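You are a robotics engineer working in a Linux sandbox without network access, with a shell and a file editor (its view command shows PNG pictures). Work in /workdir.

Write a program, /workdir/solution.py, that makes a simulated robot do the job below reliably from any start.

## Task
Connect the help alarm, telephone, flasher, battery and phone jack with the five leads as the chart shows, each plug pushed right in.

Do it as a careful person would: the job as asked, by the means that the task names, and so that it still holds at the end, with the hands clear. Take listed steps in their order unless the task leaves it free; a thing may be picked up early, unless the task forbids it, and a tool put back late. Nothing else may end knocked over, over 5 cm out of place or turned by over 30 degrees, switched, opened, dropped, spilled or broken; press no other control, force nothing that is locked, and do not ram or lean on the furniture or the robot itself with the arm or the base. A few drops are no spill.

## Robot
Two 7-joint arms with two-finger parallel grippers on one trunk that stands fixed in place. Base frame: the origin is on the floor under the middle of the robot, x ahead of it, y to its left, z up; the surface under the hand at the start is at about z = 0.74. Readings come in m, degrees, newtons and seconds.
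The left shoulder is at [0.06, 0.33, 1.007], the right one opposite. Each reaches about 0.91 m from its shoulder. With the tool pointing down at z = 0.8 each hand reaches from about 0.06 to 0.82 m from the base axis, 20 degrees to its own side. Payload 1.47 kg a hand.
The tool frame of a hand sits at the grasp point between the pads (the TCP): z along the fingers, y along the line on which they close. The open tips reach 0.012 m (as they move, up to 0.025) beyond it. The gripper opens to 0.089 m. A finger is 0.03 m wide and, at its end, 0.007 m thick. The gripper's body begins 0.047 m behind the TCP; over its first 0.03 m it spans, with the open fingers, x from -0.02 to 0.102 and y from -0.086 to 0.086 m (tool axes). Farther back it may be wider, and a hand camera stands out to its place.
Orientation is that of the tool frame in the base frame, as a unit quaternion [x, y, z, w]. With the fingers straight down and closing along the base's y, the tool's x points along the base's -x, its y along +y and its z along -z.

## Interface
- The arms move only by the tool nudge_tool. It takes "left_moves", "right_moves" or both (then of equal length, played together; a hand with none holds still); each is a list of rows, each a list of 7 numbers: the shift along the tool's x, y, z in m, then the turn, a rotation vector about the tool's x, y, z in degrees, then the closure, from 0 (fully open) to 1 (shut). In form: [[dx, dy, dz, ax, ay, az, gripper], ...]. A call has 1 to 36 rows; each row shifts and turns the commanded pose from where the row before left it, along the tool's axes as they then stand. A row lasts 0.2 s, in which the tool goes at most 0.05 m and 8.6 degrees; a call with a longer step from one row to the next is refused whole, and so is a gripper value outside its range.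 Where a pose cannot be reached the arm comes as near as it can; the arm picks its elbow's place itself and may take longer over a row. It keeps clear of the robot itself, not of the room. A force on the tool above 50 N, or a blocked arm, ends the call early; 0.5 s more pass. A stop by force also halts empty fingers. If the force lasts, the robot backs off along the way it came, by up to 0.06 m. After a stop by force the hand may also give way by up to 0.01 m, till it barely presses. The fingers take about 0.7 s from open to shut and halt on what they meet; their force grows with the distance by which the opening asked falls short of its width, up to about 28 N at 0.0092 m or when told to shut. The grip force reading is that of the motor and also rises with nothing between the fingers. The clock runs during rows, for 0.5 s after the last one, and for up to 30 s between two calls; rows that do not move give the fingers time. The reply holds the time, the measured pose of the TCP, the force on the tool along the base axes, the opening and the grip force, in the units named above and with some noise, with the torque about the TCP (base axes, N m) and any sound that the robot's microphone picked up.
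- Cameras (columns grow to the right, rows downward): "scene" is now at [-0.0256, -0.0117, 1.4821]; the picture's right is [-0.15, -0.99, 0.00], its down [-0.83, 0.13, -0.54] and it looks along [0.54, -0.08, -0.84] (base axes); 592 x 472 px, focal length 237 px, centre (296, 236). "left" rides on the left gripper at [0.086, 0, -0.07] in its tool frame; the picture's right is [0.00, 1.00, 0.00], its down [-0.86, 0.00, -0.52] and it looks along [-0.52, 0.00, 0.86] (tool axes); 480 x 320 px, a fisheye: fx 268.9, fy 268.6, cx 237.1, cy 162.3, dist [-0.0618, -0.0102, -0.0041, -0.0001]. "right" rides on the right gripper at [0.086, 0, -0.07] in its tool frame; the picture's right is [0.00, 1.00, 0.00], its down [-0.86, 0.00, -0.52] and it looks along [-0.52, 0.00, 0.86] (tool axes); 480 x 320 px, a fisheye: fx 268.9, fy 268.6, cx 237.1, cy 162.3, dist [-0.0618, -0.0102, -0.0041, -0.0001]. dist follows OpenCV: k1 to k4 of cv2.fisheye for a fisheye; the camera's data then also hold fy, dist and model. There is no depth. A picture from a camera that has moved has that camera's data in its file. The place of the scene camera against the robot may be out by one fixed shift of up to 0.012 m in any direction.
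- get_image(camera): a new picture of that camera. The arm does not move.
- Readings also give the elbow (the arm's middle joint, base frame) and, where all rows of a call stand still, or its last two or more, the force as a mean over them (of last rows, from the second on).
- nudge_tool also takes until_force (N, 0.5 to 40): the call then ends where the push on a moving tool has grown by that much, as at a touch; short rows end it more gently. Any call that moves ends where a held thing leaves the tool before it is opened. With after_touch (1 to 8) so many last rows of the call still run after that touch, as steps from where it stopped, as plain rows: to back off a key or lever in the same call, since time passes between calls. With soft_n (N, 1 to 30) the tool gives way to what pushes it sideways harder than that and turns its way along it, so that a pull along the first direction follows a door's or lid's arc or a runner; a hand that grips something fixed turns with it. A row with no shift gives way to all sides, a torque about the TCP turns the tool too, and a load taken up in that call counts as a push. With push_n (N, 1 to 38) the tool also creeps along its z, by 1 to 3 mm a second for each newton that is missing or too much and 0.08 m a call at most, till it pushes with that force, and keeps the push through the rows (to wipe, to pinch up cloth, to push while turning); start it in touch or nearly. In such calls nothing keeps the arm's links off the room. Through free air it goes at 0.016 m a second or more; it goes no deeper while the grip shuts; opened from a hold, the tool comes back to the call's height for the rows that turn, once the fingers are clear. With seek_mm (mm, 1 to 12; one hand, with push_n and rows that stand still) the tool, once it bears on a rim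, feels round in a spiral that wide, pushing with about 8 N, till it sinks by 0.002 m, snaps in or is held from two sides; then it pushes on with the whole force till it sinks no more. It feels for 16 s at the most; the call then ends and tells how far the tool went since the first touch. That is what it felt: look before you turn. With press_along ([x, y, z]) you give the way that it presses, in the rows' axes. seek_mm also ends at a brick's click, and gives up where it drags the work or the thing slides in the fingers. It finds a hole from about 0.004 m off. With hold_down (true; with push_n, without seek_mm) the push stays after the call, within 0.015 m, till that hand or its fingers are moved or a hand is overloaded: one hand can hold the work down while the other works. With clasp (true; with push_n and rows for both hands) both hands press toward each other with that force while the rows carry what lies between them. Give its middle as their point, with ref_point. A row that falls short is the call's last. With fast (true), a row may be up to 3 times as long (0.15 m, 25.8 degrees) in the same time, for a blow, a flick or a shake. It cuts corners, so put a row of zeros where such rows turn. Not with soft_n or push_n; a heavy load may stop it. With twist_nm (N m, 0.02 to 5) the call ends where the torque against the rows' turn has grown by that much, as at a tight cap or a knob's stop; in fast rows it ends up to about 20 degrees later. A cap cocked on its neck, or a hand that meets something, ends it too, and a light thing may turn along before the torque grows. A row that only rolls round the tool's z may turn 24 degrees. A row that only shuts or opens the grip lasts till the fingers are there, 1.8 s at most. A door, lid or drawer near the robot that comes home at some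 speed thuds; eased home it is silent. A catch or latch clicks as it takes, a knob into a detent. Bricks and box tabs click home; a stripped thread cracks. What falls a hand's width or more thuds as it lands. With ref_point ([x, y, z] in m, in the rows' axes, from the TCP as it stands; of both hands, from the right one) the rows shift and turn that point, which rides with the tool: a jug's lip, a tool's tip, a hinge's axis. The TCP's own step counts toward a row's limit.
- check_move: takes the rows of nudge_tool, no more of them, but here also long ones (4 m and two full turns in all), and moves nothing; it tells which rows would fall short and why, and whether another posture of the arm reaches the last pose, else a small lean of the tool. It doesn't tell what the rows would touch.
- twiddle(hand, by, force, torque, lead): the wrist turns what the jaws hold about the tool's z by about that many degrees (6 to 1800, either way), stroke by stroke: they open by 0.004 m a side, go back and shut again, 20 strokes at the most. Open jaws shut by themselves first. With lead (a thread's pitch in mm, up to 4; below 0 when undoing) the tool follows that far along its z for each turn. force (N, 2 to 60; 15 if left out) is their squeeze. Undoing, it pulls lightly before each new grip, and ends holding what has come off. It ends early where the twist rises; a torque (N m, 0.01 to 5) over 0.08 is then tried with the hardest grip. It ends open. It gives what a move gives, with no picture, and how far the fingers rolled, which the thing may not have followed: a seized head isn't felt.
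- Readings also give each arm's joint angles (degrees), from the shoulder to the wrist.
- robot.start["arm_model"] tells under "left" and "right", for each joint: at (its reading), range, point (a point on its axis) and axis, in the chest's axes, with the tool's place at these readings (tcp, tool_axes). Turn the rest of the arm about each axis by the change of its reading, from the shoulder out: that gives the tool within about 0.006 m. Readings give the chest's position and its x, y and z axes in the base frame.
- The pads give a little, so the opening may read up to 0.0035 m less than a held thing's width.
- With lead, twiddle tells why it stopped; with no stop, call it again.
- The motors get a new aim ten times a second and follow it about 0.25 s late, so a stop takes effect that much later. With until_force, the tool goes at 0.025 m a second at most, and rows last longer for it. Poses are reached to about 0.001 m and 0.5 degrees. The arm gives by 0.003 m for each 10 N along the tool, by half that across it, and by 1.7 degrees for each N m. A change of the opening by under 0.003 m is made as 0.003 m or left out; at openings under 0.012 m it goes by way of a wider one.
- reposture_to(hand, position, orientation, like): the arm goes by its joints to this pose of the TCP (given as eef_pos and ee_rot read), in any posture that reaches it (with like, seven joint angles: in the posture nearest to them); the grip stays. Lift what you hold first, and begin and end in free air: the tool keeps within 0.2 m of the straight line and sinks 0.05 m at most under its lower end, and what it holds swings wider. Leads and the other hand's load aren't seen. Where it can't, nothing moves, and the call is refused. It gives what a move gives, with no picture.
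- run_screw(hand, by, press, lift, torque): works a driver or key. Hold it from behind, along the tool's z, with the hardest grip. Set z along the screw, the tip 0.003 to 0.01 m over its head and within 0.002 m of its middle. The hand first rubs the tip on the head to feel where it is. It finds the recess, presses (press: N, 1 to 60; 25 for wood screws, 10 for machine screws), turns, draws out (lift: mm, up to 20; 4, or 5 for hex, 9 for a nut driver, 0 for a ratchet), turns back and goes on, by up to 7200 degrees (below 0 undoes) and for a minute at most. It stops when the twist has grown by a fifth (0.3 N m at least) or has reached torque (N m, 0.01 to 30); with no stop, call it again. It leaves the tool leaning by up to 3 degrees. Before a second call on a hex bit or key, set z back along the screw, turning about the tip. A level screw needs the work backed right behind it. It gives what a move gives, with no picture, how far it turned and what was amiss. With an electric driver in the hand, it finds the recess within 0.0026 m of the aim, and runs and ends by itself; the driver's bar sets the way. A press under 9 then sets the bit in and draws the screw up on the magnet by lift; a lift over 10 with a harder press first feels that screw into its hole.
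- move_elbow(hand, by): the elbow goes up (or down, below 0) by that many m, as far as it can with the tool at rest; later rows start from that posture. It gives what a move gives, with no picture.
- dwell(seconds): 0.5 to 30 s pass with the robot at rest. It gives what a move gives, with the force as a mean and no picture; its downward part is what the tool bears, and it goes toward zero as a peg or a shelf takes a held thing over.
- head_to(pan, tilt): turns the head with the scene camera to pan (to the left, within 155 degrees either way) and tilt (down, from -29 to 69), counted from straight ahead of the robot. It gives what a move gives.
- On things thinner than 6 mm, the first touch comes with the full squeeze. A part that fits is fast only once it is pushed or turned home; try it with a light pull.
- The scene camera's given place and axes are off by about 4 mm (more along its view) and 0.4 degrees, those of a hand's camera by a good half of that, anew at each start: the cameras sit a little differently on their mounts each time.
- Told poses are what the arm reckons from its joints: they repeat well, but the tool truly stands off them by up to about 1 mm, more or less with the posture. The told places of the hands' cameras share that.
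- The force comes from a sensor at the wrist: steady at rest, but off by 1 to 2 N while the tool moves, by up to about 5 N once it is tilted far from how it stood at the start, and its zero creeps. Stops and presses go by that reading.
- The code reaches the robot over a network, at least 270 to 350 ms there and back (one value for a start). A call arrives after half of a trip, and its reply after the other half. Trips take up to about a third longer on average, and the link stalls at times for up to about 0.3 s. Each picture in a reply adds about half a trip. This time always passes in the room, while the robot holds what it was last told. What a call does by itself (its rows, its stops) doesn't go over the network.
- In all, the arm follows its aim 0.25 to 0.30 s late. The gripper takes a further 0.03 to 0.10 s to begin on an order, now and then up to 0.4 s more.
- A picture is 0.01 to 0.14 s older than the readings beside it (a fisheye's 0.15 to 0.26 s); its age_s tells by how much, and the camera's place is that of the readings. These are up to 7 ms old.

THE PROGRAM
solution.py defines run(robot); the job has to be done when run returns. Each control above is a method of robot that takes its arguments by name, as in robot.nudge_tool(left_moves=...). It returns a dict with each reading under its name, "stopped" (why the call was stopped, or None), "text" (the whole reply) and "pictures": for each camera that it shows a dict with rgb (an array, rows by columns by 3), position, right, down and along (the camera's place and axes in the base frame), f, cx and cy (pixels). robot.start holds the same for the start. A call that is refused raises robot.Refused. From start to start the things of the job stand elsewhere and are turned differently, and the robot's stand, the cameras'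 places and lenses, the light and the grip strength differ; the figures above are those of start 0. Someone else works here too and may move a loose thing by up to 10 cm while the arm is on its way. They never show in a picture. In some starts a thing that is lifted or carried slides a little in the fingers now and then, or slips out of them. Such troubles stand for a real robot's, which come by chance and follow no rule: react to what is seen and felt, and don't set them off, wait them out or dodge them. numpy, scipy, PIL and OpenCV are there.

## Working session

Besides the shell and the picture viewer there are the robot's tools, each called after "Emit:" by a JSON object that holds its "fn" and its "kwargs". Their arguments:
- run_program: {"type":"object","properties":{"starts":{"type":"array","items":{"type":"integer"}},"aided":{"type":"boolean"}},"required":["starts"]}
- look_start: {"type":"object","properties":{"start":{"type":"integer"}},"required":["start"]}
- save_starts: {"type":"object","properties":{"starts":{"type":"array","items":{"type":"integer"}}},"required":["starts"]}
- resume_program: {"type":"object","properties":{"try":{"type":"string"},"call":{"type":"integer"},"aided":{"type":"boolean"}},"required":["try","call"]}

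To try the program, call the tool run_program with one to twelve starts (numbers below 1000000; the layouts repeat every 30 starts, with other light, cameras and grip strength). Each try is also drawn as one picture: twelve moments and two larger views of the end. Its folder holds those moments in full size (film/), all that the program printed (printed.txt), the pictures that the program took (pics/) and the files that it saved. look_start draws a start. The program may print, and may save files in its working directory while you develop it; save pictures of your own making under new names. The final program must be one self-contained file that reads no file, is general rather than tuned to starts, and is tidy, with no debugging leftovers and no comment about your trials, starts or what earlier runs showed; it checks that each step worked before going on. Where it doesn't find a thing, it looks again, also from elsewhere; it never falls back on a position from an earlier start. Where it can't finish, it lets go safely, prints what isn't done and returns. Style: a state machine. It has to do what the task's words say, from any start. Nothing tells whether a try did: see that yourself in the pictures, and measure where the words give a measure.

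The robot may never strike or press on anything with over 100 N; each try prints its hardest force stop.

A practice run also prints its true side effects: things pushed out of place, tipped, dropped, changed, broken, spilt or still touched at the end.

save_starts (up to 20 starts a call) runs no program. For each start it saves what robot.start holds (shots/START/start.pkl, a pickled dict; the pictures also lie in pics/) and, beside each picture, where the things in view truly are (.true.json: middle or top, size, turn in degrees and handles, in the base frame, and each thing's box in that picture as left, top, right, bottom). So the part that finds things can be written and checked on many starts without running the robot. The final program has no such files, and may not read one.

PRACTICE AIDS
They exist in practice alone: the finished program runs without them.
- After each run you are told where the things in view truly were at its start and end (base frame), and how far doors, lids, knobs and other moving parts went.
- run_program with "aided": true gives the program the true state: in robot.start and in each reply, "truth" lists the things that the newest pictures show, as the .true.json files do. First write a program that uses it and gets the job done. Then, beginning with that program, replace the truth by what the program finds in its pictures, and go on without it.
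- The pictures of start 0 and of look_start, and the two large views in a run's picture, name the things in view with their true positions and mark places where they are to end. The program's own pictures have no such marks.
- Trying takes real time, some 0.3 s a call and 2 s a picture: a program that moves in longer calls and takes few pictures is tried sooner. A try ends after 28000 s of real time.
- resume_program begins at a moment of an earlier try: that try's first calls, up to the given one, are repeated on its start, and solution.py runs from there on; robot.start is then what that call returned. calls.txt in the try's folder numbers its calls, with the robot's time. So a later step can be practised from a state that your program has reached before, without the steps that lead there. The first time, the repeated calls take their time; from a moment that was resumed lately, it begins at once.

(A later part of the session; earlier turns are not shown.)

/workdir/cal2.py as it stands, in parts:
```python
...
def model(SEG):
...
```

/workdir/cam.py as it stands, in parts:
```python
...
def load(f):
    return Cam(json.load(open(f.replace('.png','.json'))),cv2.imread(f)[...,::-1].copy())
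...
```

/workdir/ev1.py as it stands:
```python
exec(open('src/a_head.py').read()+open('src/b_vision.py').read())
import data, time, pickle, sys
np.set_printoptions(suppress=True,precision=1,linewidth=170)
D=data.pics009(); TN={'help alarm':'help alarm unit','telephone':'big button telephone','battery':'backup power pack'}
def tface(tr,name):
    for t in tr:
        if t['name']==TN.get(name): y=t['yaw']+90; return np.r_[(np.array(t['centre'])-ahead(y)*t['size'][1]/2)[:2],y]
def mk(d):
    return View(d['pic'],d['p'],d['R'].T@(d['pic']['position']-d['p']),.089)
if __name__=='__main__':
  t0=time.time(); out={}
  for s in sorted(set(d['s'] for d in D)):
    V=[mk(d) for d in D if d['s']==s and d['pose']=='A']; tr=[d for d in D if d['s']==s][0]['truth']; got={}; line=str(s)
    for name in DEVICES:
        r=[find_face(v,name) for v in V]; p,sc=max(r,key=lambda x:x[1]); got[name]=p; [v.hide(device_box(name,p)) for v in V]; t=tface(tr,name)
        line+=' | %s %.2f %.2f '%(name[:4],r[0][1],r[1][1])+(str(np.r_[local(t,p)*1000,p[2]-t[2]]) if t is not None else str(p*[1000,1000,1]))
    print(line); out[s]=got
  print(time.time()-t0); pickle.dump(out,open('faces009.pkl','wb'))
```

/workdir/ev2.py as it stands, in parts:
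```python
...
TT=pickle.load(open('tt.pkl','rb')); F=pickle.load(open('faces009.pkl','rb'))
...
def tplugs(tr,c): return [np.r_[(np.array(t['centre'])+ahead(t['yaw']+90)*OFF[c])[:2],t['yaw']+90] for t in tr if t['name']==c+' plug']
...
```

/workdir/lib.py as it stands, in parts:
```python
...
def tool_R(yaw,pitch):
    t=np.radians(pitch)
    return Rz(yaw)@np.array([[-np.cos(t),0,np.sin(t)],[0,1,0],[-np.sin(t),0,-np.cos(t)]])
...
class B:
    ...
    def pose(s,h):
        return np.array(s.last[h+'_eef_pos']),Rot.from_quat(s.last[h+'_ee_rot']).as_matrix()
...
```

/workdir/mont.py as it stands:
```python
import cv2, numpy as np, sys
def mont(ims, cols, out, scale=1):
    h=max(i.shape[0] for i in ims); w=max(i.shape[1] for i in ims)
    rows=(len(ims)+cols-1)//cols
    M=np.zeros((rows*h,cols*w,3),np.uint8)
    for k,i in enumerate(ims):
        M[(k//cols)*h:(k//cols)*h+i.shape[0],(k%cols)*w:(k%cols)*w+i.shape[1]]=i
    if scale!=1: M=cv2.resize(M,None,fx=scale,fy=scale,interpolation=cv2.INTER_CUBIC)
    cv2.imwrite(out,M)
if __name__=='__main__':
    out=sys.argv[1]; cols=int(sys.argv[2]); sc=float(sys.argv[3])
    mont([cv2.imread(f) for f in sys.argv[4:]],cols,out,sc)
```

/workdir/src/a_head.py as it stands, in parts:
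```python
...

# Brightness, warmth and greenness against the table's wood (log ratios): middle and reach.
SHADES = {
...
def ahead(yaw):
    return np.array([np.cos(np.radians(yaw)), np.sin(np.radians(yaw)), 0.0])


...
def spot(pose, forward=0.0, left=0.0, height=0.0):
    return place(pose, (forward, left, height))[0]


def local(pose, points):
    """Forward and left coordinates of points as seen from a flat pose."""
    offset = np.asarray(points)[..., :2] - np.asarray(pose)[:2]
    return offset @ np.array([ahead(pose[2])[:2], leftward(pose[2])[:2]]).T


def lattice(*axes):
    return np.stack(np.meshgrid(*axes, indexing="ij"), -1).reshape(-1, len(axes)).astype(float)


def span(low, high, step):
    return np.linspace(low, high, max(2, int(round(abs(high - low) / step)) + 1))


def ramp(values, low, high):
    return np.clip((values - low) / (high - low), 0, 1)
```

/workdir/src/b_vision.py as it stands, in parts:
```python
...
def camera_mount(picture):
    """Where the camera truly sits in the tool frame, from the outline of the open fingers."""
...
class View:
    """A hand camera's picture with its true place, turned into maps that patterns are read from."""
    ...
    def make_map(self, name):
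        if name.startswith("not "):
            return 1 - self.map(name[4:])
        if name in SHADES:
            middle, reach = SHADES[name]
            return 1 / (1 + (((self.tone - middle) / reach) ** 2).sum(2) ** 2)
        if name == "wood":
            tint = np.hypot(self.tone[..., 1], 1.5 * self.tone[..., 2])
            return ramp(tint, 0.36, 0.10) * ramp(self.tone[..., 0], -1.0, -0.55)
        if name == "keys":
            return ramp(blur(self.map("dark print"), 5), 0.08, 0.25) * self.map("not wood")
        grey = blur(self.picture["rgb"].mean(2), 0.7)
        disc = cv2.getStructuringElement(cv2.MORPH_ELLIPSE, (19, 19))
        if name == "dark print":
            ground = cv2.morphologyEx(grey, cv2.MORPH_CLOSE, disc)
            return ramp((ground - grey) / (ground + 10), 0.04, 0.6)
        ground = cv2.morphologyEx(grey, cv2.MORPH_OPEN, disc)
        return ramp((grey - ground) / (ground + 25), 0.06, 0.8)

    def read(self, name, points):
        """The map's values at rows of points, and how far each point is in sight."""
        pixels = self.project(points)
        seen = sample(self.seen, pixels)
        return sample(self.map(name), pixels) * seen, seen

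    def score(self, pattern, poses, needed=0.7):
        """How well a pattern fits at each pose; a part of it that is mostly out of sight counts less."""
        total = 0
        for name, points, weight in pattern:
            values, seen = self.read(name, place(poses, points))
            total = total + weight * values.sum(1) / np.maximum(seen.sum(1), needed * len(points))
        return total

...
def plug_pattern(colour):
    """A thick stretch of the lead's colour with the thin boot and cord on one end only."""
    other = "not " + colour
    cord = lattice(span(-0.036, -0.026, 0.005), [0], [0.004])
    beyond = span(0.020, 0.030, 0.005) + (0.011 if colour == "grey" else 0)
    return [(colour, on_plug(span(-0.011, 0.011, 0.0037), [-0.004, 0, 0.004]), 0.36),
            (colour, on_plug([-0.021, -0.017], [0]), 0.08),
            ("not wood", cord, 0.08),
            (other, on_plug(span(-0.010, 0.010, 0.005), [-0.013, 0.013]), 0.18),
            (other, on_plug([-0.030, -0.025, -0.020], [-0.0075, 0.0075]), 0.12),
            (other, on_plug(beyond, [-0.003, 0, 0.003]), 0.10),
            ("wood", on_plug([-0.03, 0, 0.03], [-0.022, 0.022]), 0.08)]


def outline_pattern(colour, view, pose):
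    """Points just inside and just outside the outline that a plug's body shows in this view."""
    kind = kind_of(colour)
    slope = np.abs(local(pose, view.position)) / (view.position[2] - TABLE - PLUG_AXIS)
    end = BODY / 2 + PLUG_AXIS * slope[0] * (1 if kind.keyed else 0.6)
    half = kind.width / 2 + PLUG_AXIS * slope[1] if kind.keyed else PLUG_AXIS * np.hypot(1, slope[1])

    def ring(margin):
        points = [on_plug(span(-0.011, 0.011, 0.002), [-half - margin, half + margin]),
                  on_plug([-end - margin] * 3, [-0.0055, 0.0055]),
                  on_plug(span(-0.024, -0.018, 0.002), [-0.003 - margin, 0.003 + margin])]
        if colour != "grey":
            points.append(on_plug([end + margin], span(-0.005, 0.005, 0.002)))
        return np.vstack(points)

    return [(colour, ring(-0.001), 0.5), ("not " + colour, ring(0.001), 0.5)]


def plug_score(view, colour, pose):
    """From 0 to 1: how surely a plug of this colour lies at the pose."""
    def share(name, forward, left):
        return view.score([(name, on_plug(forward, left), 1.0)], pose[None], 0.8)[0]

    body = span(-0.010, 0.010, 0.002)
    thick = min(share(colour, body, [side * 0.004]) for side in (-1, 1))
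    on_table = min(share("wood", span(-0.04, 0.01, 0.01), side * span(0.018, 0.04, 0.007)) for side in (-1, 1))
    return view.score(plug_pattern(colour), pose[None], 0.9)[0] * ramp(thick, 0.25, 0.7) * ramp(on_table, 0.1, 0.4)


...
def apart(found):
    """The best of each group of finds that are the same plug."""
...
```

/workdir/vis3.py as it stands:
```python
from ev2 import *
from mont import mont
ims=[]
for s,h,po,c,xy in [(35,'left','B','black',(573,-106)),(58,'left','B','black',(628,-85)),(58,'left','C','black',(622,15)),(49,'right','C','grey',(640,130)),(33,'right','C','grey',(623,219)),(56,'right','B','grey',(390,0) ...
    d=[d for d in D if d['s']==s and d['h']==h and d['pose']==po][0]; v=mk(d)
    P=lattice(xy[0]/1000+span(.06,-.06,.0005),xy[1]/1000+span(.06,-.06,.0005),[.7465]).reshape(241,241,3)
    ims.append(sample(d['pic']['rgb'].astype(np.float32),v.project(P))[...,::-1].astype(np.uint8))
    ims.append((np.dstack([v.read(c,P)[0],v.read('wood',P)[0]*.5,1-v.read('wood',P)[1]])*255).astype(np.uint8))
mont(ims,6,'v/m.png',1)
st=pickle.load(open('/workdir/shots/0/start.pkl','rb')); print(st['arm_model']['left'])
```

View /workdir/v/m.png

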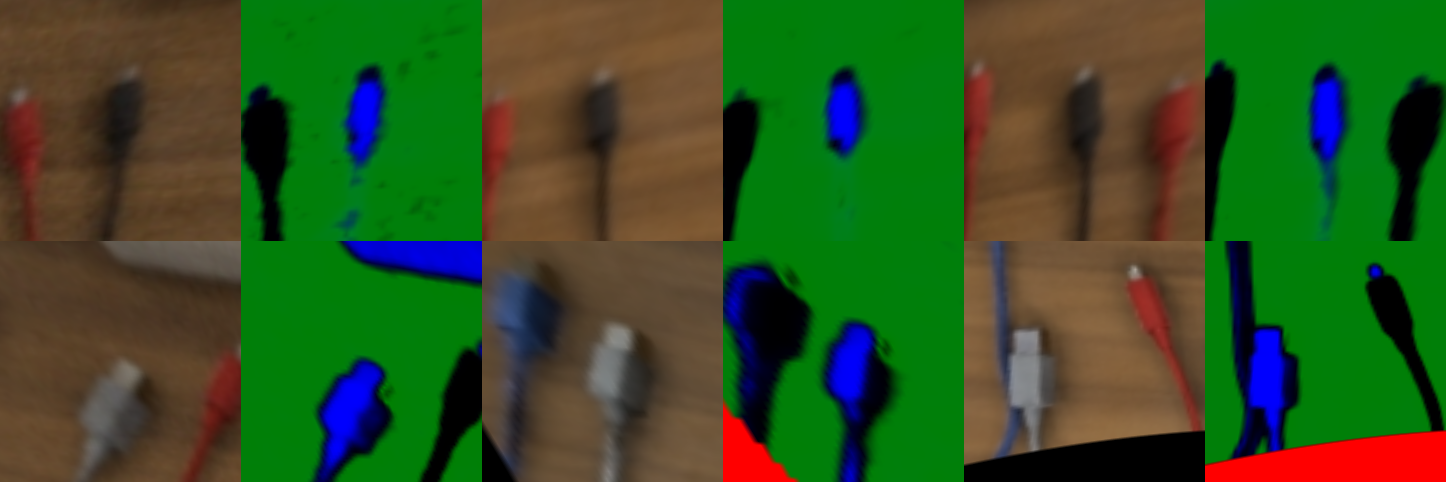

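```bash
cd /workdir; python3 - <<'E'
s=open('src/b_vision.py').read()
s=s.replace('''            tint = np.hypot(self.tone[..., 1], 1.5 * self.tone[..., 2])
            return ramp(tint, 0.36, 0.10) * ramp(self.tone[..., 0], -1.0, -0.55)
''','''            bright, warm, green = self.tone.transpose(2, 0, 1)
            tint = np.maximum(np.hypot(warm, 1.5 * green), -warm - 0.4 * bright)
            return ramp(tint, 0.38, 0.12) * ramp(bright, -1.0, -0.55)
''')
s=s.replace('''    return [(colour, ring(-0.001), 0.5), ("not " + colour, ring(0.001), 0.5)]''',
'''    inner, outer = ring(-0.001), ring(0.001)
    return [(colour, inner, 0.25), ("not wood", inner, 0.25), ("not " + colour, outer, 0.25), ("wood", outer, 0.25)]''')
s=s.replace('''    cord = lattice(span(-0.036, -0.026, 0.005), [0], [0.004])
''','''    cord = lattice(span(-0.044, -0.026, 0.003), [0], [0.004])
''').replace('("not wood", cord, 0.08)','("not wood", cord, 0.14)').replace("[-0.004, 0, 0.004]), 0.36)","[-0.004, 0, 0.004]), 0.30)")
s=s.replace('''    thick = min(share(colour, body, [side * 0.004]) for side in (-1, 1))
''','''    thick = min(share(colour, body, [-0.0035, 0, 0.0035]) + 0.1, share("not wood", body, [-0.005, 0.005]))
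    corded = share("not wood", span(-0.034, -0.024, 0.002), [0])
''').replace('''    return view.score(plug_pattern(colour), pose[None], 0.9)[0] * ramp(thick, 0.25, 0.7) * ramp(on_table, 0.1, 0.4)''',
'''    gates = ramp(thick, 0.4, 0.75) * ramp(corded, 0.1, 0.5) * ramp(on_table, 0.1, 0.4)
    return gates * view.score(plug_pattern(colour), pose[None], 0.9)[0]''')
open('src/b_vision.py','w').write(s)
E
python3 ev2.py | tail -30; cat k2.py | head -30
```

```text
false 33 right B black 0.64 [592.  103.6 -21.6] [ 18.5 161.4  -2.6] [424.7 156.6]
false 33 right B grey 0.63 [606.4 115.4  12.4] [ 9.5  2.8 22.4] [427.7 163.1]
false 33 right C black 0.71 [592.4 105.5 -20.8] [ 18.2 163.3  -1.8] [406.6 122.5]
false 33 right C black 0.67 [609.1 200.4 -23.8] [  3.1 258.5  -4.8] [448.6 129.1]
false 35 right B yellow 0.80 [ 532.1 -359.1    7. ] [-9.2 -3.4 -8. ] [127.9 159.6]
miss 35 right B yellow [133.  163.9]
false 35 left C grey 0.46 [511.4 286.1   6.5] [ 7.2 97.  -5.5] [273.4  76.8]
false 41 left B grey 0.55 [444.5 317.8  35.2] [ 98.9 152.4   1.2] [342.4  97.3]
false 41 left B grey 0.51 [496.4 233.2  13.1] [ 94.6  53.3 -20.9] [270.1 123.8]
false 41 right C red 0.48 [ 460.1 -122.5   23.2] [12.4  0.4 13.2] [205.5  21.9]
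false 49 left B yellow 0.57 [ 467.3 -103.4  150.5] [ -36.9   -2.  -176.5] [38.1 85. ]
false 49 left B yellow 0.48 [414.2 -64.1 -41.5] [-102.9    2.1   -8.5] [55.  48.5]
false 49 right B yellow 0.93 [ 437.7 -201.8  -31.7] [-8.9 -2.1  1.3] [224.7  75.3]
miss 49 right B yellow [223.1  82.8]
false 51 right C black 0.63 [653.4 210.5 -10.3] [-12.2 388.2  -0.3] [448.  153.2]
false 58 left B grey 0.54 [547.4 355.7  23.6] [  7.1 160.8  14.6] [343.6 170.6]
false 58 right C yellow 0.66 [ 710.1 -262.6  171.7] [ -23.2   -2.6 -172.3] [151.2 208.9]
red 71 [-1.1 -1.1  0.2] [1.6 1.4 1.6] [4.  4.3 6. ] [42.8 74.  77.8 80.5 87.1]
black 54 [ 0.3 -0.8  0.1] [1.7 1.3 2.1] [7.2 3.7 8.8] [ 0.  63.7 71.8 79.8 92.3]
blue 38 [-1.7 -0.3  1.2] [2.1 2.6 3.5] [7.2 5.  9.5] [ 0.  69.8 79.  85.1 91.7]
grey 61 [ 1.4 -0.9  0.1] [2.8 1.7 1.9] [7.  5.3 5. ] [ 0.  64.8 69.4 77.8 90.7]
yellow 34 [-0.3 -2.5  0.4] [1.9 1.9 2.8] [4.7 7.6 7.8] [10.8 35.5 69.2 76.5 87.7]
24.700578212738037
import pickle,numpy as np
from kin import *
from lib import tool_R
np.set_printoptions(suppress=True,precision=0,linewidth=200)
st=pickle.load(open('shots/0/start.pkl','rb'))
K=Kin(st,'left')
def family(p,R):
    q=K.track(np.radians([20,10,0,135,-10,30,-150]),np.array(p),R,40)
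    out=[]
    for sg in (1,-1):
        qq=q.copy(); prev=None
        for i in range(120):
            _,_,J,P=K.fk(qq); n=np.linalg.svd(J)[2][-1]
            if prev is None: n*=sg
            elif n@prev<0: n=-n
            prev=n; qq=K.track(qq+n*0.04,np.array(p),R,1)
            _,_,J,P=K.fk(qq); w=P[4]-P[0]; w/=np.linalg.norm(w); e=P[3]-P[0]; e-=w*(e@w); u=np.array([0,0,1.])-w*w[2]; u/=np.linalg.norm(u); l=np.cross(u,w)
            out.append((np.degrees(np.arctan2(e@l,e@u)),np.degrees(qq),P[3]*1e3))
    return out,np.linalg.norm(K.fk(q)[0]-p)
for p,yaw in [((0.36,0.35,0.768),0),((0.45,0.35,0.768),0),((0.55,0.35,0.768),0),((0.65,0.35,0.768),0),((0.75,0.35,0.797),0),((0.80,0.35,0.797),0)]:
    F,e=family(p,tool_R(yaw,7)); print(p,yaw,'err %.4f'%e)
    for s in (-40,-20,0,20,40):
        f=min(F,key=lambda f:abs(f[0]-s)); print('   %.0f'%f[0],f[1],f[2])
```

```bash
cd /workdir; python3 - <<'E'
s=open('src/a_head.py').read()
a=s.index("# Brightness, warmth"); b=s.index("UP = np")
s=s[:a]+'''# Shades are told by brightness, warmth and greenness against the table's wood (log ratios).
# Each rule names one of these, a value that is not yet the shade and one that plainly is.
BRIGHT, WARM, GREEN = range(3)
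SHADES = {
    "red": [(GREEN, -0.17, -0.36), (WARM, -0.60, -0.30)],
    "yellow": [(GREEN, 0.10, 0.28)],
    "blue": [(WARM, -0.75, -1.20)],
    "grey": [(WARM, -0.25, -0.55), (WARM, -1.25, -0.95), (BRIGHT, -0.15, 0.20)],
    "black": [(WARM, -0.15, -0.45), (WARM, -1.20, -0.90), (BRIGHT, 0.00, -0.30)],
    "orange": [(WARM, 0.25, 0.55), (GREEN, -0.25, -0.10), (GREEN, 0.35, 0.20)],
    "pale": [(WARM, -0.12, -0.28), (BRIGHT, -0.45, -0.10)],
    "charcoal": [(BRIGHT, -0.45, -0.80)],
}

'''+s[b:]
open('src/a_head.py','w').write(s)
s=open('src/b_vision.py').read()
s=s.replace('''            middle, reach = SHADES[name]
            return 1 / (1 + (((self.tone - middle) / reach) ** 2).sum(2) ** 2)
''','''            return np.prod([ramp(self.tone[..., part], *limits) for part, *limits in SHADES[name]], 0)
''')
open('src/b_vision.py','w').write(s)
E
python3 ev2.py | tail -30; python3 ev1.py | sed 's/\[[^]]*\]//g'
```

```text
false 33 right B black 0.59 [592.5 104.8 -18.5] [ 18.5 162.7   0.5] [425.1 156.8]
false 33 right B grey 0.68 [606.6 115.6  12.4] [ 9.7  3.1 22.4] [427.7 163.1]
false 33 right C black 0.71 [611.1 202.8 -14. ] [  4.2 261.4   5. ] [449.2 130. ]
false 33 right C black 0.54 [591.9 107.3 -14.6] [ 17.2 164.9   4.4] [407.8 122.1]
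false 35 left B grey 0.64 [511.  387.4  12.4] [ 27.9 196.2   0.4] [370.6 149.1]
false 35 right B yellow 0.85 [ 530.3 -359.5    7.9] [-11.   -3.3  -7.1] [127.3 158.5]
miss 35 right B yellow [133.  163.9]
false 41 left B grey 0.65 [443.4 317.2  31.4] [ 97.6 152.6  -2.6] [342.3  96.4]
false 41 left B grey 0.54 [496.5 233.   13.6] [ 94.6  53.1 -20.4] [270.  123.8]
false 41 right B yellow 0.87 [ 370.9 -328.3   17.3] [-8.4 -1.6 -3.7] [113.7  43.8]
miss 41 right B yellow [117.9  48.2]
false 41 left C blue 0.63 [ 427.4  310.2 -149.9] [ -1.9   1.2 179.1] [326.4  10.9]
false 41 left C grey 0.63 [447.1 321.3  54.6] [102.9 153.8  20.6] [330.6  32.8]
false 41 right C red 0.46 [ 460.1 -122.4   22.9] [12.3  0.5 12.9] [205.6  21.9]
false 49 left B yellow 0.66 [ 466.9 -103.4  151. ] [ -37.3   -2.2 -176. ] [38.1 84.7]
false 49 left B yellow 0.65 [401.7 -54.  -44.3] [-118.9    3.8  -11.3] [60.4 39.3]
false 49 right B yellow 0.96 [ 437.7 -201.8  -31.7] [-8.9 -2.1  1.3] [224.7  75.3]
miss 49 right B yellow [223.1  82.8]
false 51 right C black 0.48 [653.5 209.  -11.6] [-11.8 386.8  -1.6] [447.4 153.3]
false 51 right C yellow 0.69 [ 452.6 -214.   124.8] [-63.5   3.1 171.8] [109.8  41.7]
false 56 left B black 0.52 [ 378.3   37.1 -173. ] [122.4 181.3 162. ] [118.9  15.4]
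false 58 left B grey 0.62 [544.9 355.3  23.6] [  4.6 160.8  14.6] [343.9 169.1]
false 58 right B yellow 0.68 [ 721.9 -262.8   -5.8] [-11.8   0.4  10.2] [215.8 250.3]
false 58 left C grey 0.56 [545.9 355.4  26.6] [  5.6 160.8  17.6] [324.7 119.5]
red 71 [-0.9 -1.  -0.2] [1.6 1.4 1.5] [4.5 4.3 4.8] [34.5 78.3 81.7 84.9 91.3]
black 54 [ 0.1 -0.8  0.1] [1.7 1.3 1.9] [6.9 3.9 9.6] [ 0.  57.4 74.9 83.  96.2]
blue 39 [-1.8 -0.3  2.1] [1.7 2.3 4. ] [ 6.5  6.2 12.7] [ 0.  72.6 81.5 88.5 94.1]
grey 61 [ 1.6 -0.9  0.2] [2.9 1.7 1.9] [7.3 4.8 7.4] [ 0.  67.5 70.1 80.  91.7]
yellow 34 [-0.1 -1.6  0.2] [2.4 2.3 2.9] [7.7 7.3 6.2] [32.  62.7 70.9 79.1 89.3]
22.33952021598816
31 | help 3.54 3.38  | batt 2.08 3.71  | flas 2.25 3.34  | tele 3.84 2.18  | phon 3.58 2.22 
32 | help 3.50 2.27  | batt 2.35 3.55  | flas 2.22 3.22  | tele 3.44 2.26  | phon 3.12 2.52 
33 | help 3.31 3.24  | batt 3.22 3.64  | flas 2.41 3.55  | tele 3.42 2.82  | phon 3.42 2.50 
34 | help 3.40 3.50  | batt 3.36 3.74  | flas 2.43 3.59  | tele 3.64 3.33  | phon 3.54 2.54 
35 | help 3.33 3.47  | batt 2.92 3.84  | flas 2.44 3.50  | tele 3.66 2.38  | phon 3.54 2.15 
36 | help 3.56 3.50  | batt 2.73 3.81  | flas 2.48 3.54  | tele 3.84 2.23  | phon 3.56 2.17 
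41 | help 3.13 3.44  | batt 1.96 3.69  | flas 2.34 3.26  | tele 3.63 2.80  | phon 3.48 2.22 
49 | help 3.33 3.22  | batt 3.22 3.46  | flas 2.39 3.45  | tele 3.37 2.69  | phon 3.44 2.44 
51 | help 3.45 3.46  | batt 3.32 3.75  | flas 2.50 3.62  | tele 3.62 2.83  | phon 3.60 2.66 
56 | help 3.02 3.50  | batt 1.88 3.49  | flas 2.26 3.14  | tele 3.83 3.13  | phon 3.60 2.24 
57 | help 3.58 2.14  | batt 3.56 3.61  | flas 3.06 3.42  | tele 3.40 2.22  | phon 3.01 1.98 
58 | help 3.21 3.36  | batt 3.12 3.59  | flas 2.70 3.28  | tele 3.68 2.38  | phon 3.57 2.27 
26.57825016975403
```

```bash
cd /workdir; sed -i "s/for s,h,po,c,xy in .*/for s,h,po,c,xy in [(35,'right','B','yellow',(530,-359)),(49,'right','B','yellow',(437,-201)),(51,'right','C','yellow',(452,-214)),(41,'left','B','grey',(443,317)),(58,'left','B','grey',(545,355)),(33,'right','C','black',(592,107))]:/; /^st=/d" vis3.py; python3 vis3.py
```

```text
(no output)
```

View /workdir/v/m.png

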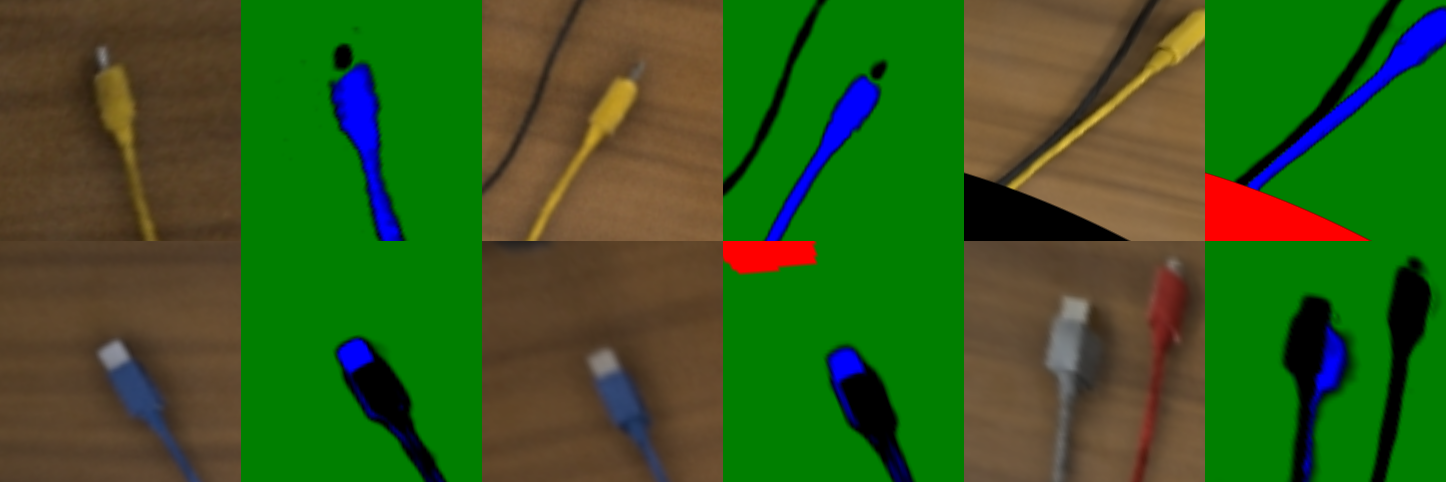

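```bash
cd /workdir; python3 - <<'E'
s=open('src/a_head.py').read()
s=s.replace('(GREEN, -0.17, -0.36)','(GREEN, -0.17, -0.42)').replace('(GREEN, 0.10, 0.28)','(GREEN, 0.13, 0.37)')
s=s.replace('''
UP = np''','''# Warmth and greenness of each lead's plugs, for telling how much of a pixel a plug covers.
TINTS = {"red": (0.50, -0.54), "yellow": (0.64, 0.42), "blue": (-1.55, -0.12),
         "grey": (-0.66, -0.07), "black": (-0.56, -0.08)}

UP = np''')
open('src/a_head.py','w').write(s)
s=open('src/b_vision.py').read()
s=s.replace('''        if name == "keys":''','''        if name.endswith(" tint"):
            full = np.array(TINTS[name[:-5]]) * (1, 1.5)
            tint = self.tone[..., 1:] * (1, 1.5)
            share = tint @ full / (full @ full)
            return ramp(share, 0.15, 0.85) * ramp(np.linalg.norm(tint - share[..., None] * full, axis=2), 0.6, 0.3)
        if name == "keys":''')
s=s.replace('''    inner, outer = ring(-0.001), ring(0.001)
    return [(colour, inner, 0.25), ("not wood", inner, 0.25), ("not " + colour, outer, 0.25), ("wood", outer, 0.25)]''',
'''    return [(f"{colour} tint", ring(-0.001), 0.5), (f"not {colour} tint", ring(0.001), 0.5)]''')
s=s.replace('share("not wood", body, [-0.005, 0.005]))','share(f"{colour} tint", body, [-0.0045, 0.0045]))')
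open('src/b_vision.py','w').write(s)
E
python3 ev2.py | tail -30
```

```text
false 33 right B grey 0.64 [604.1 115.   12.4] [ 7.3  2.  22.4] [427.8 162. ]
false 35 left B black 0.71 [ 583.7 -110.5  -11.9] [ 9.1 -4.9 -7.9] [ 45.9 152.3]
miss 35 left B black [ 47.1 148. ]
false 35 left B grey 0.61 [510.9 387.9  12.4] [ 27.9 196.7   0.4] [370.9 149.2]
false 35 left B grey 0.45 [511.1 286.5  10.9] [ 6.9 97.5 -1.1] [306.8 138.5]
false 41 left B grey 0.53 [496.8 232.7  14. ] [ 94.6  52.6 -20. ] [269.7 124. ]
false 41 left C blue 0.63 [ 428.  309. -150.] [ -2.1  -0.2 179. ] [324.9  11. ]
false 41 left C grey 0.58 [447.5 320.8  35.6] [103.  153.2   1.6] [329.9  33. ]
false 56 left B black 0.47 [ 378.3   37.5 -169.2] [122.5 181.7 165.8] [119.2  15.4]
false 56 right B grey 0.71 [392.   32.5   6.1] [10.5  6.5  6.1] [401.9  32.9]
false 58 left B grey 0.64 [545.1 355.   27.1] [  4.8 160.5  18.1] [343.7 169.2]
false 58 left C grey 0.56 [545.1 355.1  29.6] [  4.7 160.6  20.6] [324.7 118.9]
red 71 [-1.2 -1.  -0.4] [1.5 1.4 1.2] [4.2 5.  3.5] [ 0.  75.6 80.3 84.7 90.8]
black 53 [ 0.9 -0.9 -0.1] [2.1 1.6 3.2] [ 7.3  5.2 10.4] [ 0.  68.5 76.7 83.5 96.3]
blue 40 [-1.5 -0.5  1.1] [1.8 1.5 3.8] [ 7.5  3.7 18.6] [ 0.  12.7 78.9 89.4 95.6]
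grey 60 [ 0.3 -0.8  0.6] [2.6 1.6 2.6] [6.5 4.1 8.2] [ 0.  68.5 72.1 79.8 91.4]
yellow 38 [-1.7 -1.3 -1.7] [2.1 1.9 3.1] [ 5.7  5.4 11.4] [62.  66.5 70.7 75.4 86.9]
20.677297592163086
```

```bash
cd /workdir; python3 - <<'E'
from ev2 import *
for s,f in F.items():
    row=np.array([*f['help alarm'][:2],np.degrees(np.arctan2(*(f['phone jack']-f['flasher'])[:2]*[-1,1]))])
    P=np.array([t for c in CHART for t in tplugs(TT[s%30][c+' plug'],c)]); L=local(row,P)*1000; Dv=local(row,np.array(list(f.values())))*1000
    S={k:spot(f[k[0]],0,DEVICES[k[0]].sockets[k[1]].side) for v in CHART.values() for k in v}
    print(s,row*[1000,1000,1],'plug fwd',L[:,0].min().round(),L[:,0].max().round(),'lat',L[:,1].min().round(),L[:,1].max().round(),'yaw',(P[:,2]-row[2]).min().round(),(P[:,2]-row[2]).max().round(),'dev',Dv[:,0].round(),Dv[[2,4],1].round(),[int(1000*np.linalg.norm(S[a]-S[b])) for a,b in CHART.values()])
E
tail -2 runs/009_start3[12]/printed.txt; tail -3 runs/009_start31/calls.txt | cut -c1-150; grep -n "heard" runs/008_start0/printed.txt | head -3
```

```text
31 [549.5  21.6   8.4] plug fwd -134.0 -54.0 lat -403.0 349.0 yaw -1.0 16.0 dev [0. 5. 9. 3. 9.] [-351.  368.] [94, 151, 174, 289, 297]
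32 [513.1 138.    4.1] plug fwd -174.0 -64.0 lat -376.0 330.0 yaw -25.0 21.0 dev [  0.   8.   1. -20.   1.] [-359.  360.] [94, 158, 185, 281, 304]
33 [666.2  27.1 -12.6] plug fwd -193.0 -52.0 lat -370.0 324.0 yaw -13.0 3.0 dev [ 0. 16.  3.  8.  3.] [-362.  357.] [97, 160, 186, 278, 307]
34 [660.5   5.5  -7. ] plug fwd -199.0 -123.0 lat -287.0 354.0 yaw -15.0 20.0 dev [  0.  -4. -23. -26. -23.] [-357.  363.] [90, 161, 186, 285, 303]
35 [643.9  26.2   4.1] plug fwd -150.0 -78.0 lat -371.0 369.0 yaw -8.0 11.0 dev [  0. -12.  -2.  -7.  -2.] [-357.  364.] [95, 158, 198, 286, 302]
36 [580.4  43.4  -2.2] plug fwd -170.0 -63.0 lat -401.0 231.0 yaw -15.0 25.0 dev [  0.   4. -11.   1. -11.] [-354.  365.] [93, 155, 177, 286, 300]
41 [558.  -59.4   0.3] plug fwd -219.0 -55.0 lat -263.0 370.0 yaw 10.0 40.0 dev [ 0.  5.  1. -3.  1.] [-355.  364.] [93, 155, 180, 285, 301]
49 [674.9  31.5 -12.6] plug fwd -171.0 -48.0 lat -281.0 384.0 yaw -20.0 9.0 dev [ 0. -1. 15. 16. 15.] [-365.  355.] [96, 163, 185, 277, 310]
51 [683.3   3.4 -12.1] plug fwd -188.0 -43.0 lat -382.0 353.0 yaw -35.0 31.0 dev [ 0.  3.  1. 13.  1.] [-359.  358.] [96, 156, 186, 279, 305]
56 [572.  -80.1  -3.9] plug fwd -221.0 -77.0 lat -392.0 217.0 yaw -25.0 29.0 dev [  0. -27. -40. -30. -40.] [-363.  357.] [105, 157, 183, 282, 312]
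57 [589.8 212.7  12.4] plug fwd -220.0 -60.0 lat -288.0 335.0 yaw -35.0 24.0 dev [  0. -22. -28. -28. -28.] [-353.  366.] [97, 154, 198, 289, 300]
58 [702.4  47.5  12.2] plug fwd -112.0 -36.0 lat -401.0 327.0 yaw -28.0 13.0 dev [  0. -20. -12. -13. -12.] [-359.  362.] [90, 166, 191, 284, 305]
9 11.1 s nudge_tool
10 11.4 s get_image
11 12.0 s get_image
71:  TEXT ['heard: snap']tail: option used in invalid context -- 2
```

```bash
cd /workdir; cat > src/c_arm.py <<'E'

# --------------------------------------------------------------------------- the arms

Pose = namedtuple("Pose", "position axes")

FULL_OPENING = 0.089
HIGH = 1.0              # height of the TCP from which an arm may change its posture
OVER = 0.93             # height of the TCP at which a hand passes over everything on the table
ELBOW_OUT = 0.40        # the elbows are kept this near to the middle, away from the room
ELBOW_UP_JOINTS = np.radians([0, -15, 0, 135, 0, 45, 0])


class Setback(Exception):
    """A step did not work out; the job goes on from a fresh look at the table."""


def tool_pose(position, yaw, pitch):
    """Fingers down and tipped forward by the pitch, with the camera behind them looking ahead."""
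    axes = Rotation.from_euler("ZY", [yaw, 180 - pitch], degrees=True).as_matrix()
    return Pose(np.array(position, float), axes)


def shifted(pose, shift):
    return Pose(pose.position + shift, pose.axes)


def at_height(pose, height):
    return shifted(pose, UP * (height - pose.position[2]))


def trace(poses, shift, turn):
    """The poses after the first along straight stretches, at most a shift and a turn apart."""
    steps = []
    for start, end in zip(poses, poses[1:]):
        way = end.position - start.position
        spin = Rotation.from_matrix(end.axes @ start.axes.T).as_rotvec()
        count = int(np.ceil(max(np.linalg.norm(way) / shift, np.degrees(np.linalg.norm(spin)) / turn, 1e-6)))
        steps += [Pose(start.position + way * part, Rotation.from_rotvec(spin * part).as_matrix() @ start.axes)
                  for part in np.arange(1, count + 1) / count]
    return steps


class Chain:
    """An arm's kinematics, for many postures at once (rows of joint angles in radians)."""

    def __init__(self, model, chest, side):
        self.zero, self.limits = np.radians(model["at"]), np.radians(model["range"])
        self.points, self.tcp = np.array(model["point"]) + chest, np.array(model["tcp"]) + chest
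        self.axes = np.array(model["axis"]) / np.linalg.norm(model["axis"], axis=1, keepdims=True)
        self.tool, self.side = np.array(model["tool_axes"]).T, side

    def forward(self, joints):
        """The tool's position and axes, the Jacobian and the elbow."""
        turn, shift = np.tile(np.eye(3), (len(joints), 1, 1)), np.zeros((len(joints), 3))
        points, axes = [], []
        for point, axis, angles in zip(self.points, self.axes, (joints - self.zero).T):
            points.append(turn @ point + shift)
            axes.append(turn @ axis)
            turn = turn @ Rotation.from_rotvec(angles[:, None] * axis).as_matrix()
            shift = points[-1] - turn @ point
        position = turn @ self.tcp + shift
        jacobian = np.stack([np.hstack([np.cross(a, position - p), a]) for a, p in zip(axes, points)], -1)
        return position, turn @ self.tool, jacobian, points[3]

    def solve(self, joints, pose, rounds=2):
        """The nearest postures that reach a pose, as the arm itself would come to them."""
        for _ in range(rounds):
            position, axes, jacobian, _ = self.forward(joints)
            spin = Rotation.from_matrix(pose.axes @ axes.transpose(0, 2, 1)).as_rotvec()
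            error = np.hstack([pose.position - position, spin])[..., None]
            across = jacobian.transpose(0, 2, 1)
            change = (across @ np.linalg.solve(jacobian @ across + 2e-5 * np.eye(6), error))[..., 0]
            joints = joints + change / np.maximum(1, np.abs(change).max(1, keepdims=True) / 0.4)
        return joints

    def postures(self, pose):
        """Postures that reach a pose: the elbow straight up first, then swung ever further each way."""
        reach = pose.position - self.points[0]
        joints = ELBOW_UP_JOINTS[None] - np.arctan2(reach[1], reach[0]) * np.eye(7)[0]
        position, axes, _, _ = self.forward(joints)
        spin = Rotation.from_matrix(axes[0].T @ pose.axes).as_rotvec()[2]
        joints[0, 6] -= spin
        for step in trace([Pose(position[0], self.forward(joints)[1][0]), pose], 0.06, 15):
            joints = self.solve(joints, step)
        found, joints, way = [joints], np.repeat(joints, 2, 0), np.outer([1, -1], np.eye(7)[0])
        for _ in range(12):
            free = np.linalg.svd(self.forward(joints)[2])[2][:, -1]
            way = free * np.sign((free * way).sum(1, keepdims=True))
            joints = self.solve(joints + 0.16 * way, pose)
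            found.append(joints)
        return np.vstack(found)

    def plan(self, route):
        """The posture in which to begin a route so that no joint nears a limit, and its cost."""
        start = joints = self.postures(route[0])
        passed, cost = [], np.zeros(len(start))
        for pose in [route[0]] + trace(route, 0.05, 12):
            joints = self.solve(joints, pose)
            position, _, _, elbow = self.forward(joints)
            cost[np.linalg.norm(position - pose.position, axis=1) > 0.001] = np.inf
            cost[(self.side * elbow[:, 1] > max(ELBOW_OUT, self.side * pose.position[1] - 0.12))
                 | (self.side * elbow[:, 1] < 0.12) | (elbow[:, 2] < 1.02)] = np.inf
            passed.append(joints)
        passed = np.array(passed)
        whole_turns = np.round((passed[..., 6].min(0) + passed[..., 6].max(0)) / (4 * np.pi))
        passed[..., 6] -= 2 * np.pi * whole_turns
        room = np.degrees(np.minimum(passed - self.limits[:, 0], self.limits[:, 1] - passed).min(0))
        cost[(room < [10, 10, 10, 2, 10, 10, 12]).any(1)] = np.inf
        cost += (ramp(room, 30, 0) ** 2).sum(1) * 3 + np.abs(start - start[0])[:, [0, 2, 4]].max(1) * 0.5
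        return passed[0, cost.argmin()], cost.min()


class Rig:
    """The robot, with the newest readings that it gave."""

    def __init__(self, robot):
        self.robot, self.readings = robot, robot.start
        self.left, self.right = Arm(self, "left"), Arm(self, "right")
        self.arms = (self.left, self.right)

    def call(self, control, **arguments):
        try:
            reply = getattr(self.robot, control)(**arguments)
        except self.robot.Refused as refusal:
            raise Setback(f"{control} was refused: {refusal}") from refusal
        if "left_eef_pos" in reply:
            self.readings = reply
        return reply

    def play(self, rows, **options):
        """Run rows for one or both arms, in as many calls as they take, or until one is stopped."""
        length = max(len(own) for own in rows.values())
        rows = {arm: own + [arm.still()] * (length - len(own)) for arm, own in rows.items()}
        for first in range(0, length, 36):
            reply = self.call("nudge_tool", **options,
                              **{f"{arm.name}_moves": own[first:first + 36] for arm, own in rows.items()})
            if reply["stopped"]:
                break
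        return reply

    def other(self, arm):
        return self.right if arm is self.left else self.left


class Arm:
    """One arm with its gripper and camera."""

    def __init__(self, rig, name):
        self.rig, self.name, self.side = rig, name, 1 if name == "left" else -1
        self.chain = Chain(rig.readings["arm_model"][name], np.array(rig.readings["chest position"]), self.side)
        self.closure = 0.0
        self.mount, self.mount_score = CAMERA_PLACE, 0.0

    def reading(self, key):
        return np.array(self.rig.readings[f"{self.name}_{key}"], float)

    @property
    def pose(self):
        return Pose(self.reading("eef_pos"), Rotation.from_quat(self.reading("ee_rot")).as_matrix())

    @property
    def opening(self):
        return float(self.reading("width"))

    @property
    def force(self):
        return self.reading("mean force" if f"{self.name}_mean force" in self.rig.readings else "contact_force")

    def still(self):
        return [0.0] * 6 + [self.closure]

    def rows(self, waypoints, step=0.04):
        poses = [self.pose] + trace([self.pose, *waypoints], step, 8)
        return [[*map(float, a.axes.T @ (b.position - a.position)),
                 *map(float, Rotation.from_matrix(a.axes.T @ b.axes).as_rotvec(degrees=True)), self.closure]
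                for a, b in zip(poses, poses[1:])]

    def move(self, *waypoints, step=0.04, **options):
        """Go through the waypoints and come to rest, or stop early on the way."""
        return self.rig.play({self: self.rows(waypoints, step) + [self.still()] * 2}, **options)

    def go(self, *waypoints, step=0.04, **options):
        """Like move, but the last waypoint has to be reached."""
        reply = self.move(*waypoints, step=step, **options)
        self.confirm(waypoints[-1], reply)

    def confirm(self, pose, reply):
        askew = Rotation.from_matrix(self.pose.axes.T @ pose.axes).magnitude()
        if reply["stopped"] or np.linalg.norm(self.pose.position - pose.position) > 0.006 or askew > 0.05:
            raise Setback(f"the {self.name} hand did not get where it was sent ({reply['stopped']})")

    def settle(self, pose):
        """Correct the last tenths of a millimetre to a pose that is all but reached."""
        for _ in range(3):
            if np.linalg.norm(self.pose.position - pose.position) < 0.0004:
                break
            self.move(pose)

    def nudge(self, shift, step=0.04, **options):
        return self.move(shifted(self.pose, shift), step=step, **options)

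    def aim_fingers(self, opening):
        """Ask for an opening; the fingers go there during the next move."""
        self.closure = float(np.clip(1 - opening / FULL_OPENING, 0, 1))

    def set_fingers(self, opening):
        self.aim_fingers(opening)
        self.rig.play({self: [self.still()] * 3})

    def enter(self, pose, joints):
        """Rise clear of the table, then take up a pose in a planned posture."""
        if self.pose.position[2] < HIGH - 0.05:
            self.move(at_height(self.pose, HIGH - 0.02))
        reply = self.rig.call("reposture_to", hand=self.name, position=pose.position.tolist(),
                              orientation=Rotation.from_matrix(pose.axes).as_quat().tolist(),
                              like=np.degrees(joints).tolist())
        self.confirm(pose, reply)

    def look(self, calibrate=False):
        picture = self.rig.call("get_image", camera=self.name)["pictures"][self.name]
        if calibrate and self.opening > FULL_OPENING - 0.001:
            mount, score = camera_mount(picture)
            if score > self.mount_score:
                self.mount, self.mount_score = mount, score
        return View(picture, self.pose.position, self.mount, self.opening)

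E
cat > st1.py <<'E'
from ev2 import *
exec(open('src/c_arm.py').read())
import lib
print(np.abs(tool_pose([0,0,0],20,7).axes-lib.tool_R(20,7)).max())
st=pickle.load(open('shots/0/start.pkl','rb'))
CH={h:Chain(st['arm_model'][h],np.array(st['chest position']),s) for h,s in (('left',1),('right',-1))}
if __name__=='__main__':
  for h in CH:
    p=tool_pose([.55,.33*CH[h].side,1.0],0,7); t0=time.time(); Q=CH[h].postures(p); pos,ax,J,el=CH[h].forward(Q); print(time.time()-t0)
    for i in (0,3,4,11,12,23,24): print(np.degrees(Q[i]),el[i]*1000,(pos[i]-p.position)*1000)
E
python3 st1.py
```

```text
2.220446049250313e-16
0.01349496841430664
[ -0.0661  -2.5042   0.0681 116.158    0.0065  59.3482 179.9966] [  99.6729  329.9703 1302.0915] [-0.0294 -0.0004 -0.0024]
[ 12.9959  -2.5634 -12.7691 116.1515  -0.6829  59.3525 180.5145] [  99.7078  332.7425 1302.0748] [ 0.  0. -0.]
[-13.1281  -2.5642  12.9052 116.1502   0.6957  59.3528 179.4791] [  99.7082  327.1972 1302.0731] [ 0. -0. -0.]
[ 39.1531  -3.2035 -38.3655 116.1456  -2.4038  59.3894 181.8055] [  99.7819  339.6566 1301.9221] [ 0.  0. -0.]
[-39.2858  -3.2074  38.5008 116.1417   2.4188  59.3903 178.1859] [  99.7837  320.2703 1301.9165] [ 0. -0. -0.]
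[ 77.615   -9.9275 -73.8105 115.936  -11.4702  60.2753 188.5808] [ 101.5511  376.0684 1298.219 ] [-0.0001  0.      0.    ]
[-77.7277  -9.9816  73.9046 115.9264  11.5402  60.2872 171.3681] [ 101.5807  283.6261 1298.1617] [-0.0001 -0.      0.    ]
0.012666940689086914
[   0.067    -2.4991   -0.0597  116.1572   -0.0145   59.3413 -179.9887] [  99.6531 -329.9826 1302.1743] [-0.0295 -0.0004 -0.0023]
[  13.1288   -2.5578  -12.8971  116.148    -0.7037   59.346  -179.4719] [  99.6883 -332.7535 1302.1552] [ 0. -0. -0.]
[ -12.9946   -2.5595   12.7777  116.1519    0.6755   59.3454 -180.5063] [  99.6882 -327.2113 1302.1581] [ 0.  0. -0.]
[  39.2859   -3.1972  -38.4937  116.1365   -2.4239   59.3838 -178.1815] [  99.7633 -339.6695 1301.9977] [ 0. -0. -0.]
[ -39.1512   -3.2021   38.3746  116.1474    2.3993   59.3821 -181.7976] [  99.7624 -320.2941 1302.0055] [ 0.  0. -0.]
[  77.7323   -9.9532  -73.9103  115.9186  -11.5238   60.2775 -171.3811] [ 101.5521 -376.2479 1298.2597] [-0.0001 -0.      0.    ]
[ -77.6092   -9.935    73.8165  115.9365   11.477    60.2691 -188.577 ] [ 101.5324 -283.8397 1298.2904] [-0.0001  0.      0.    ]
```

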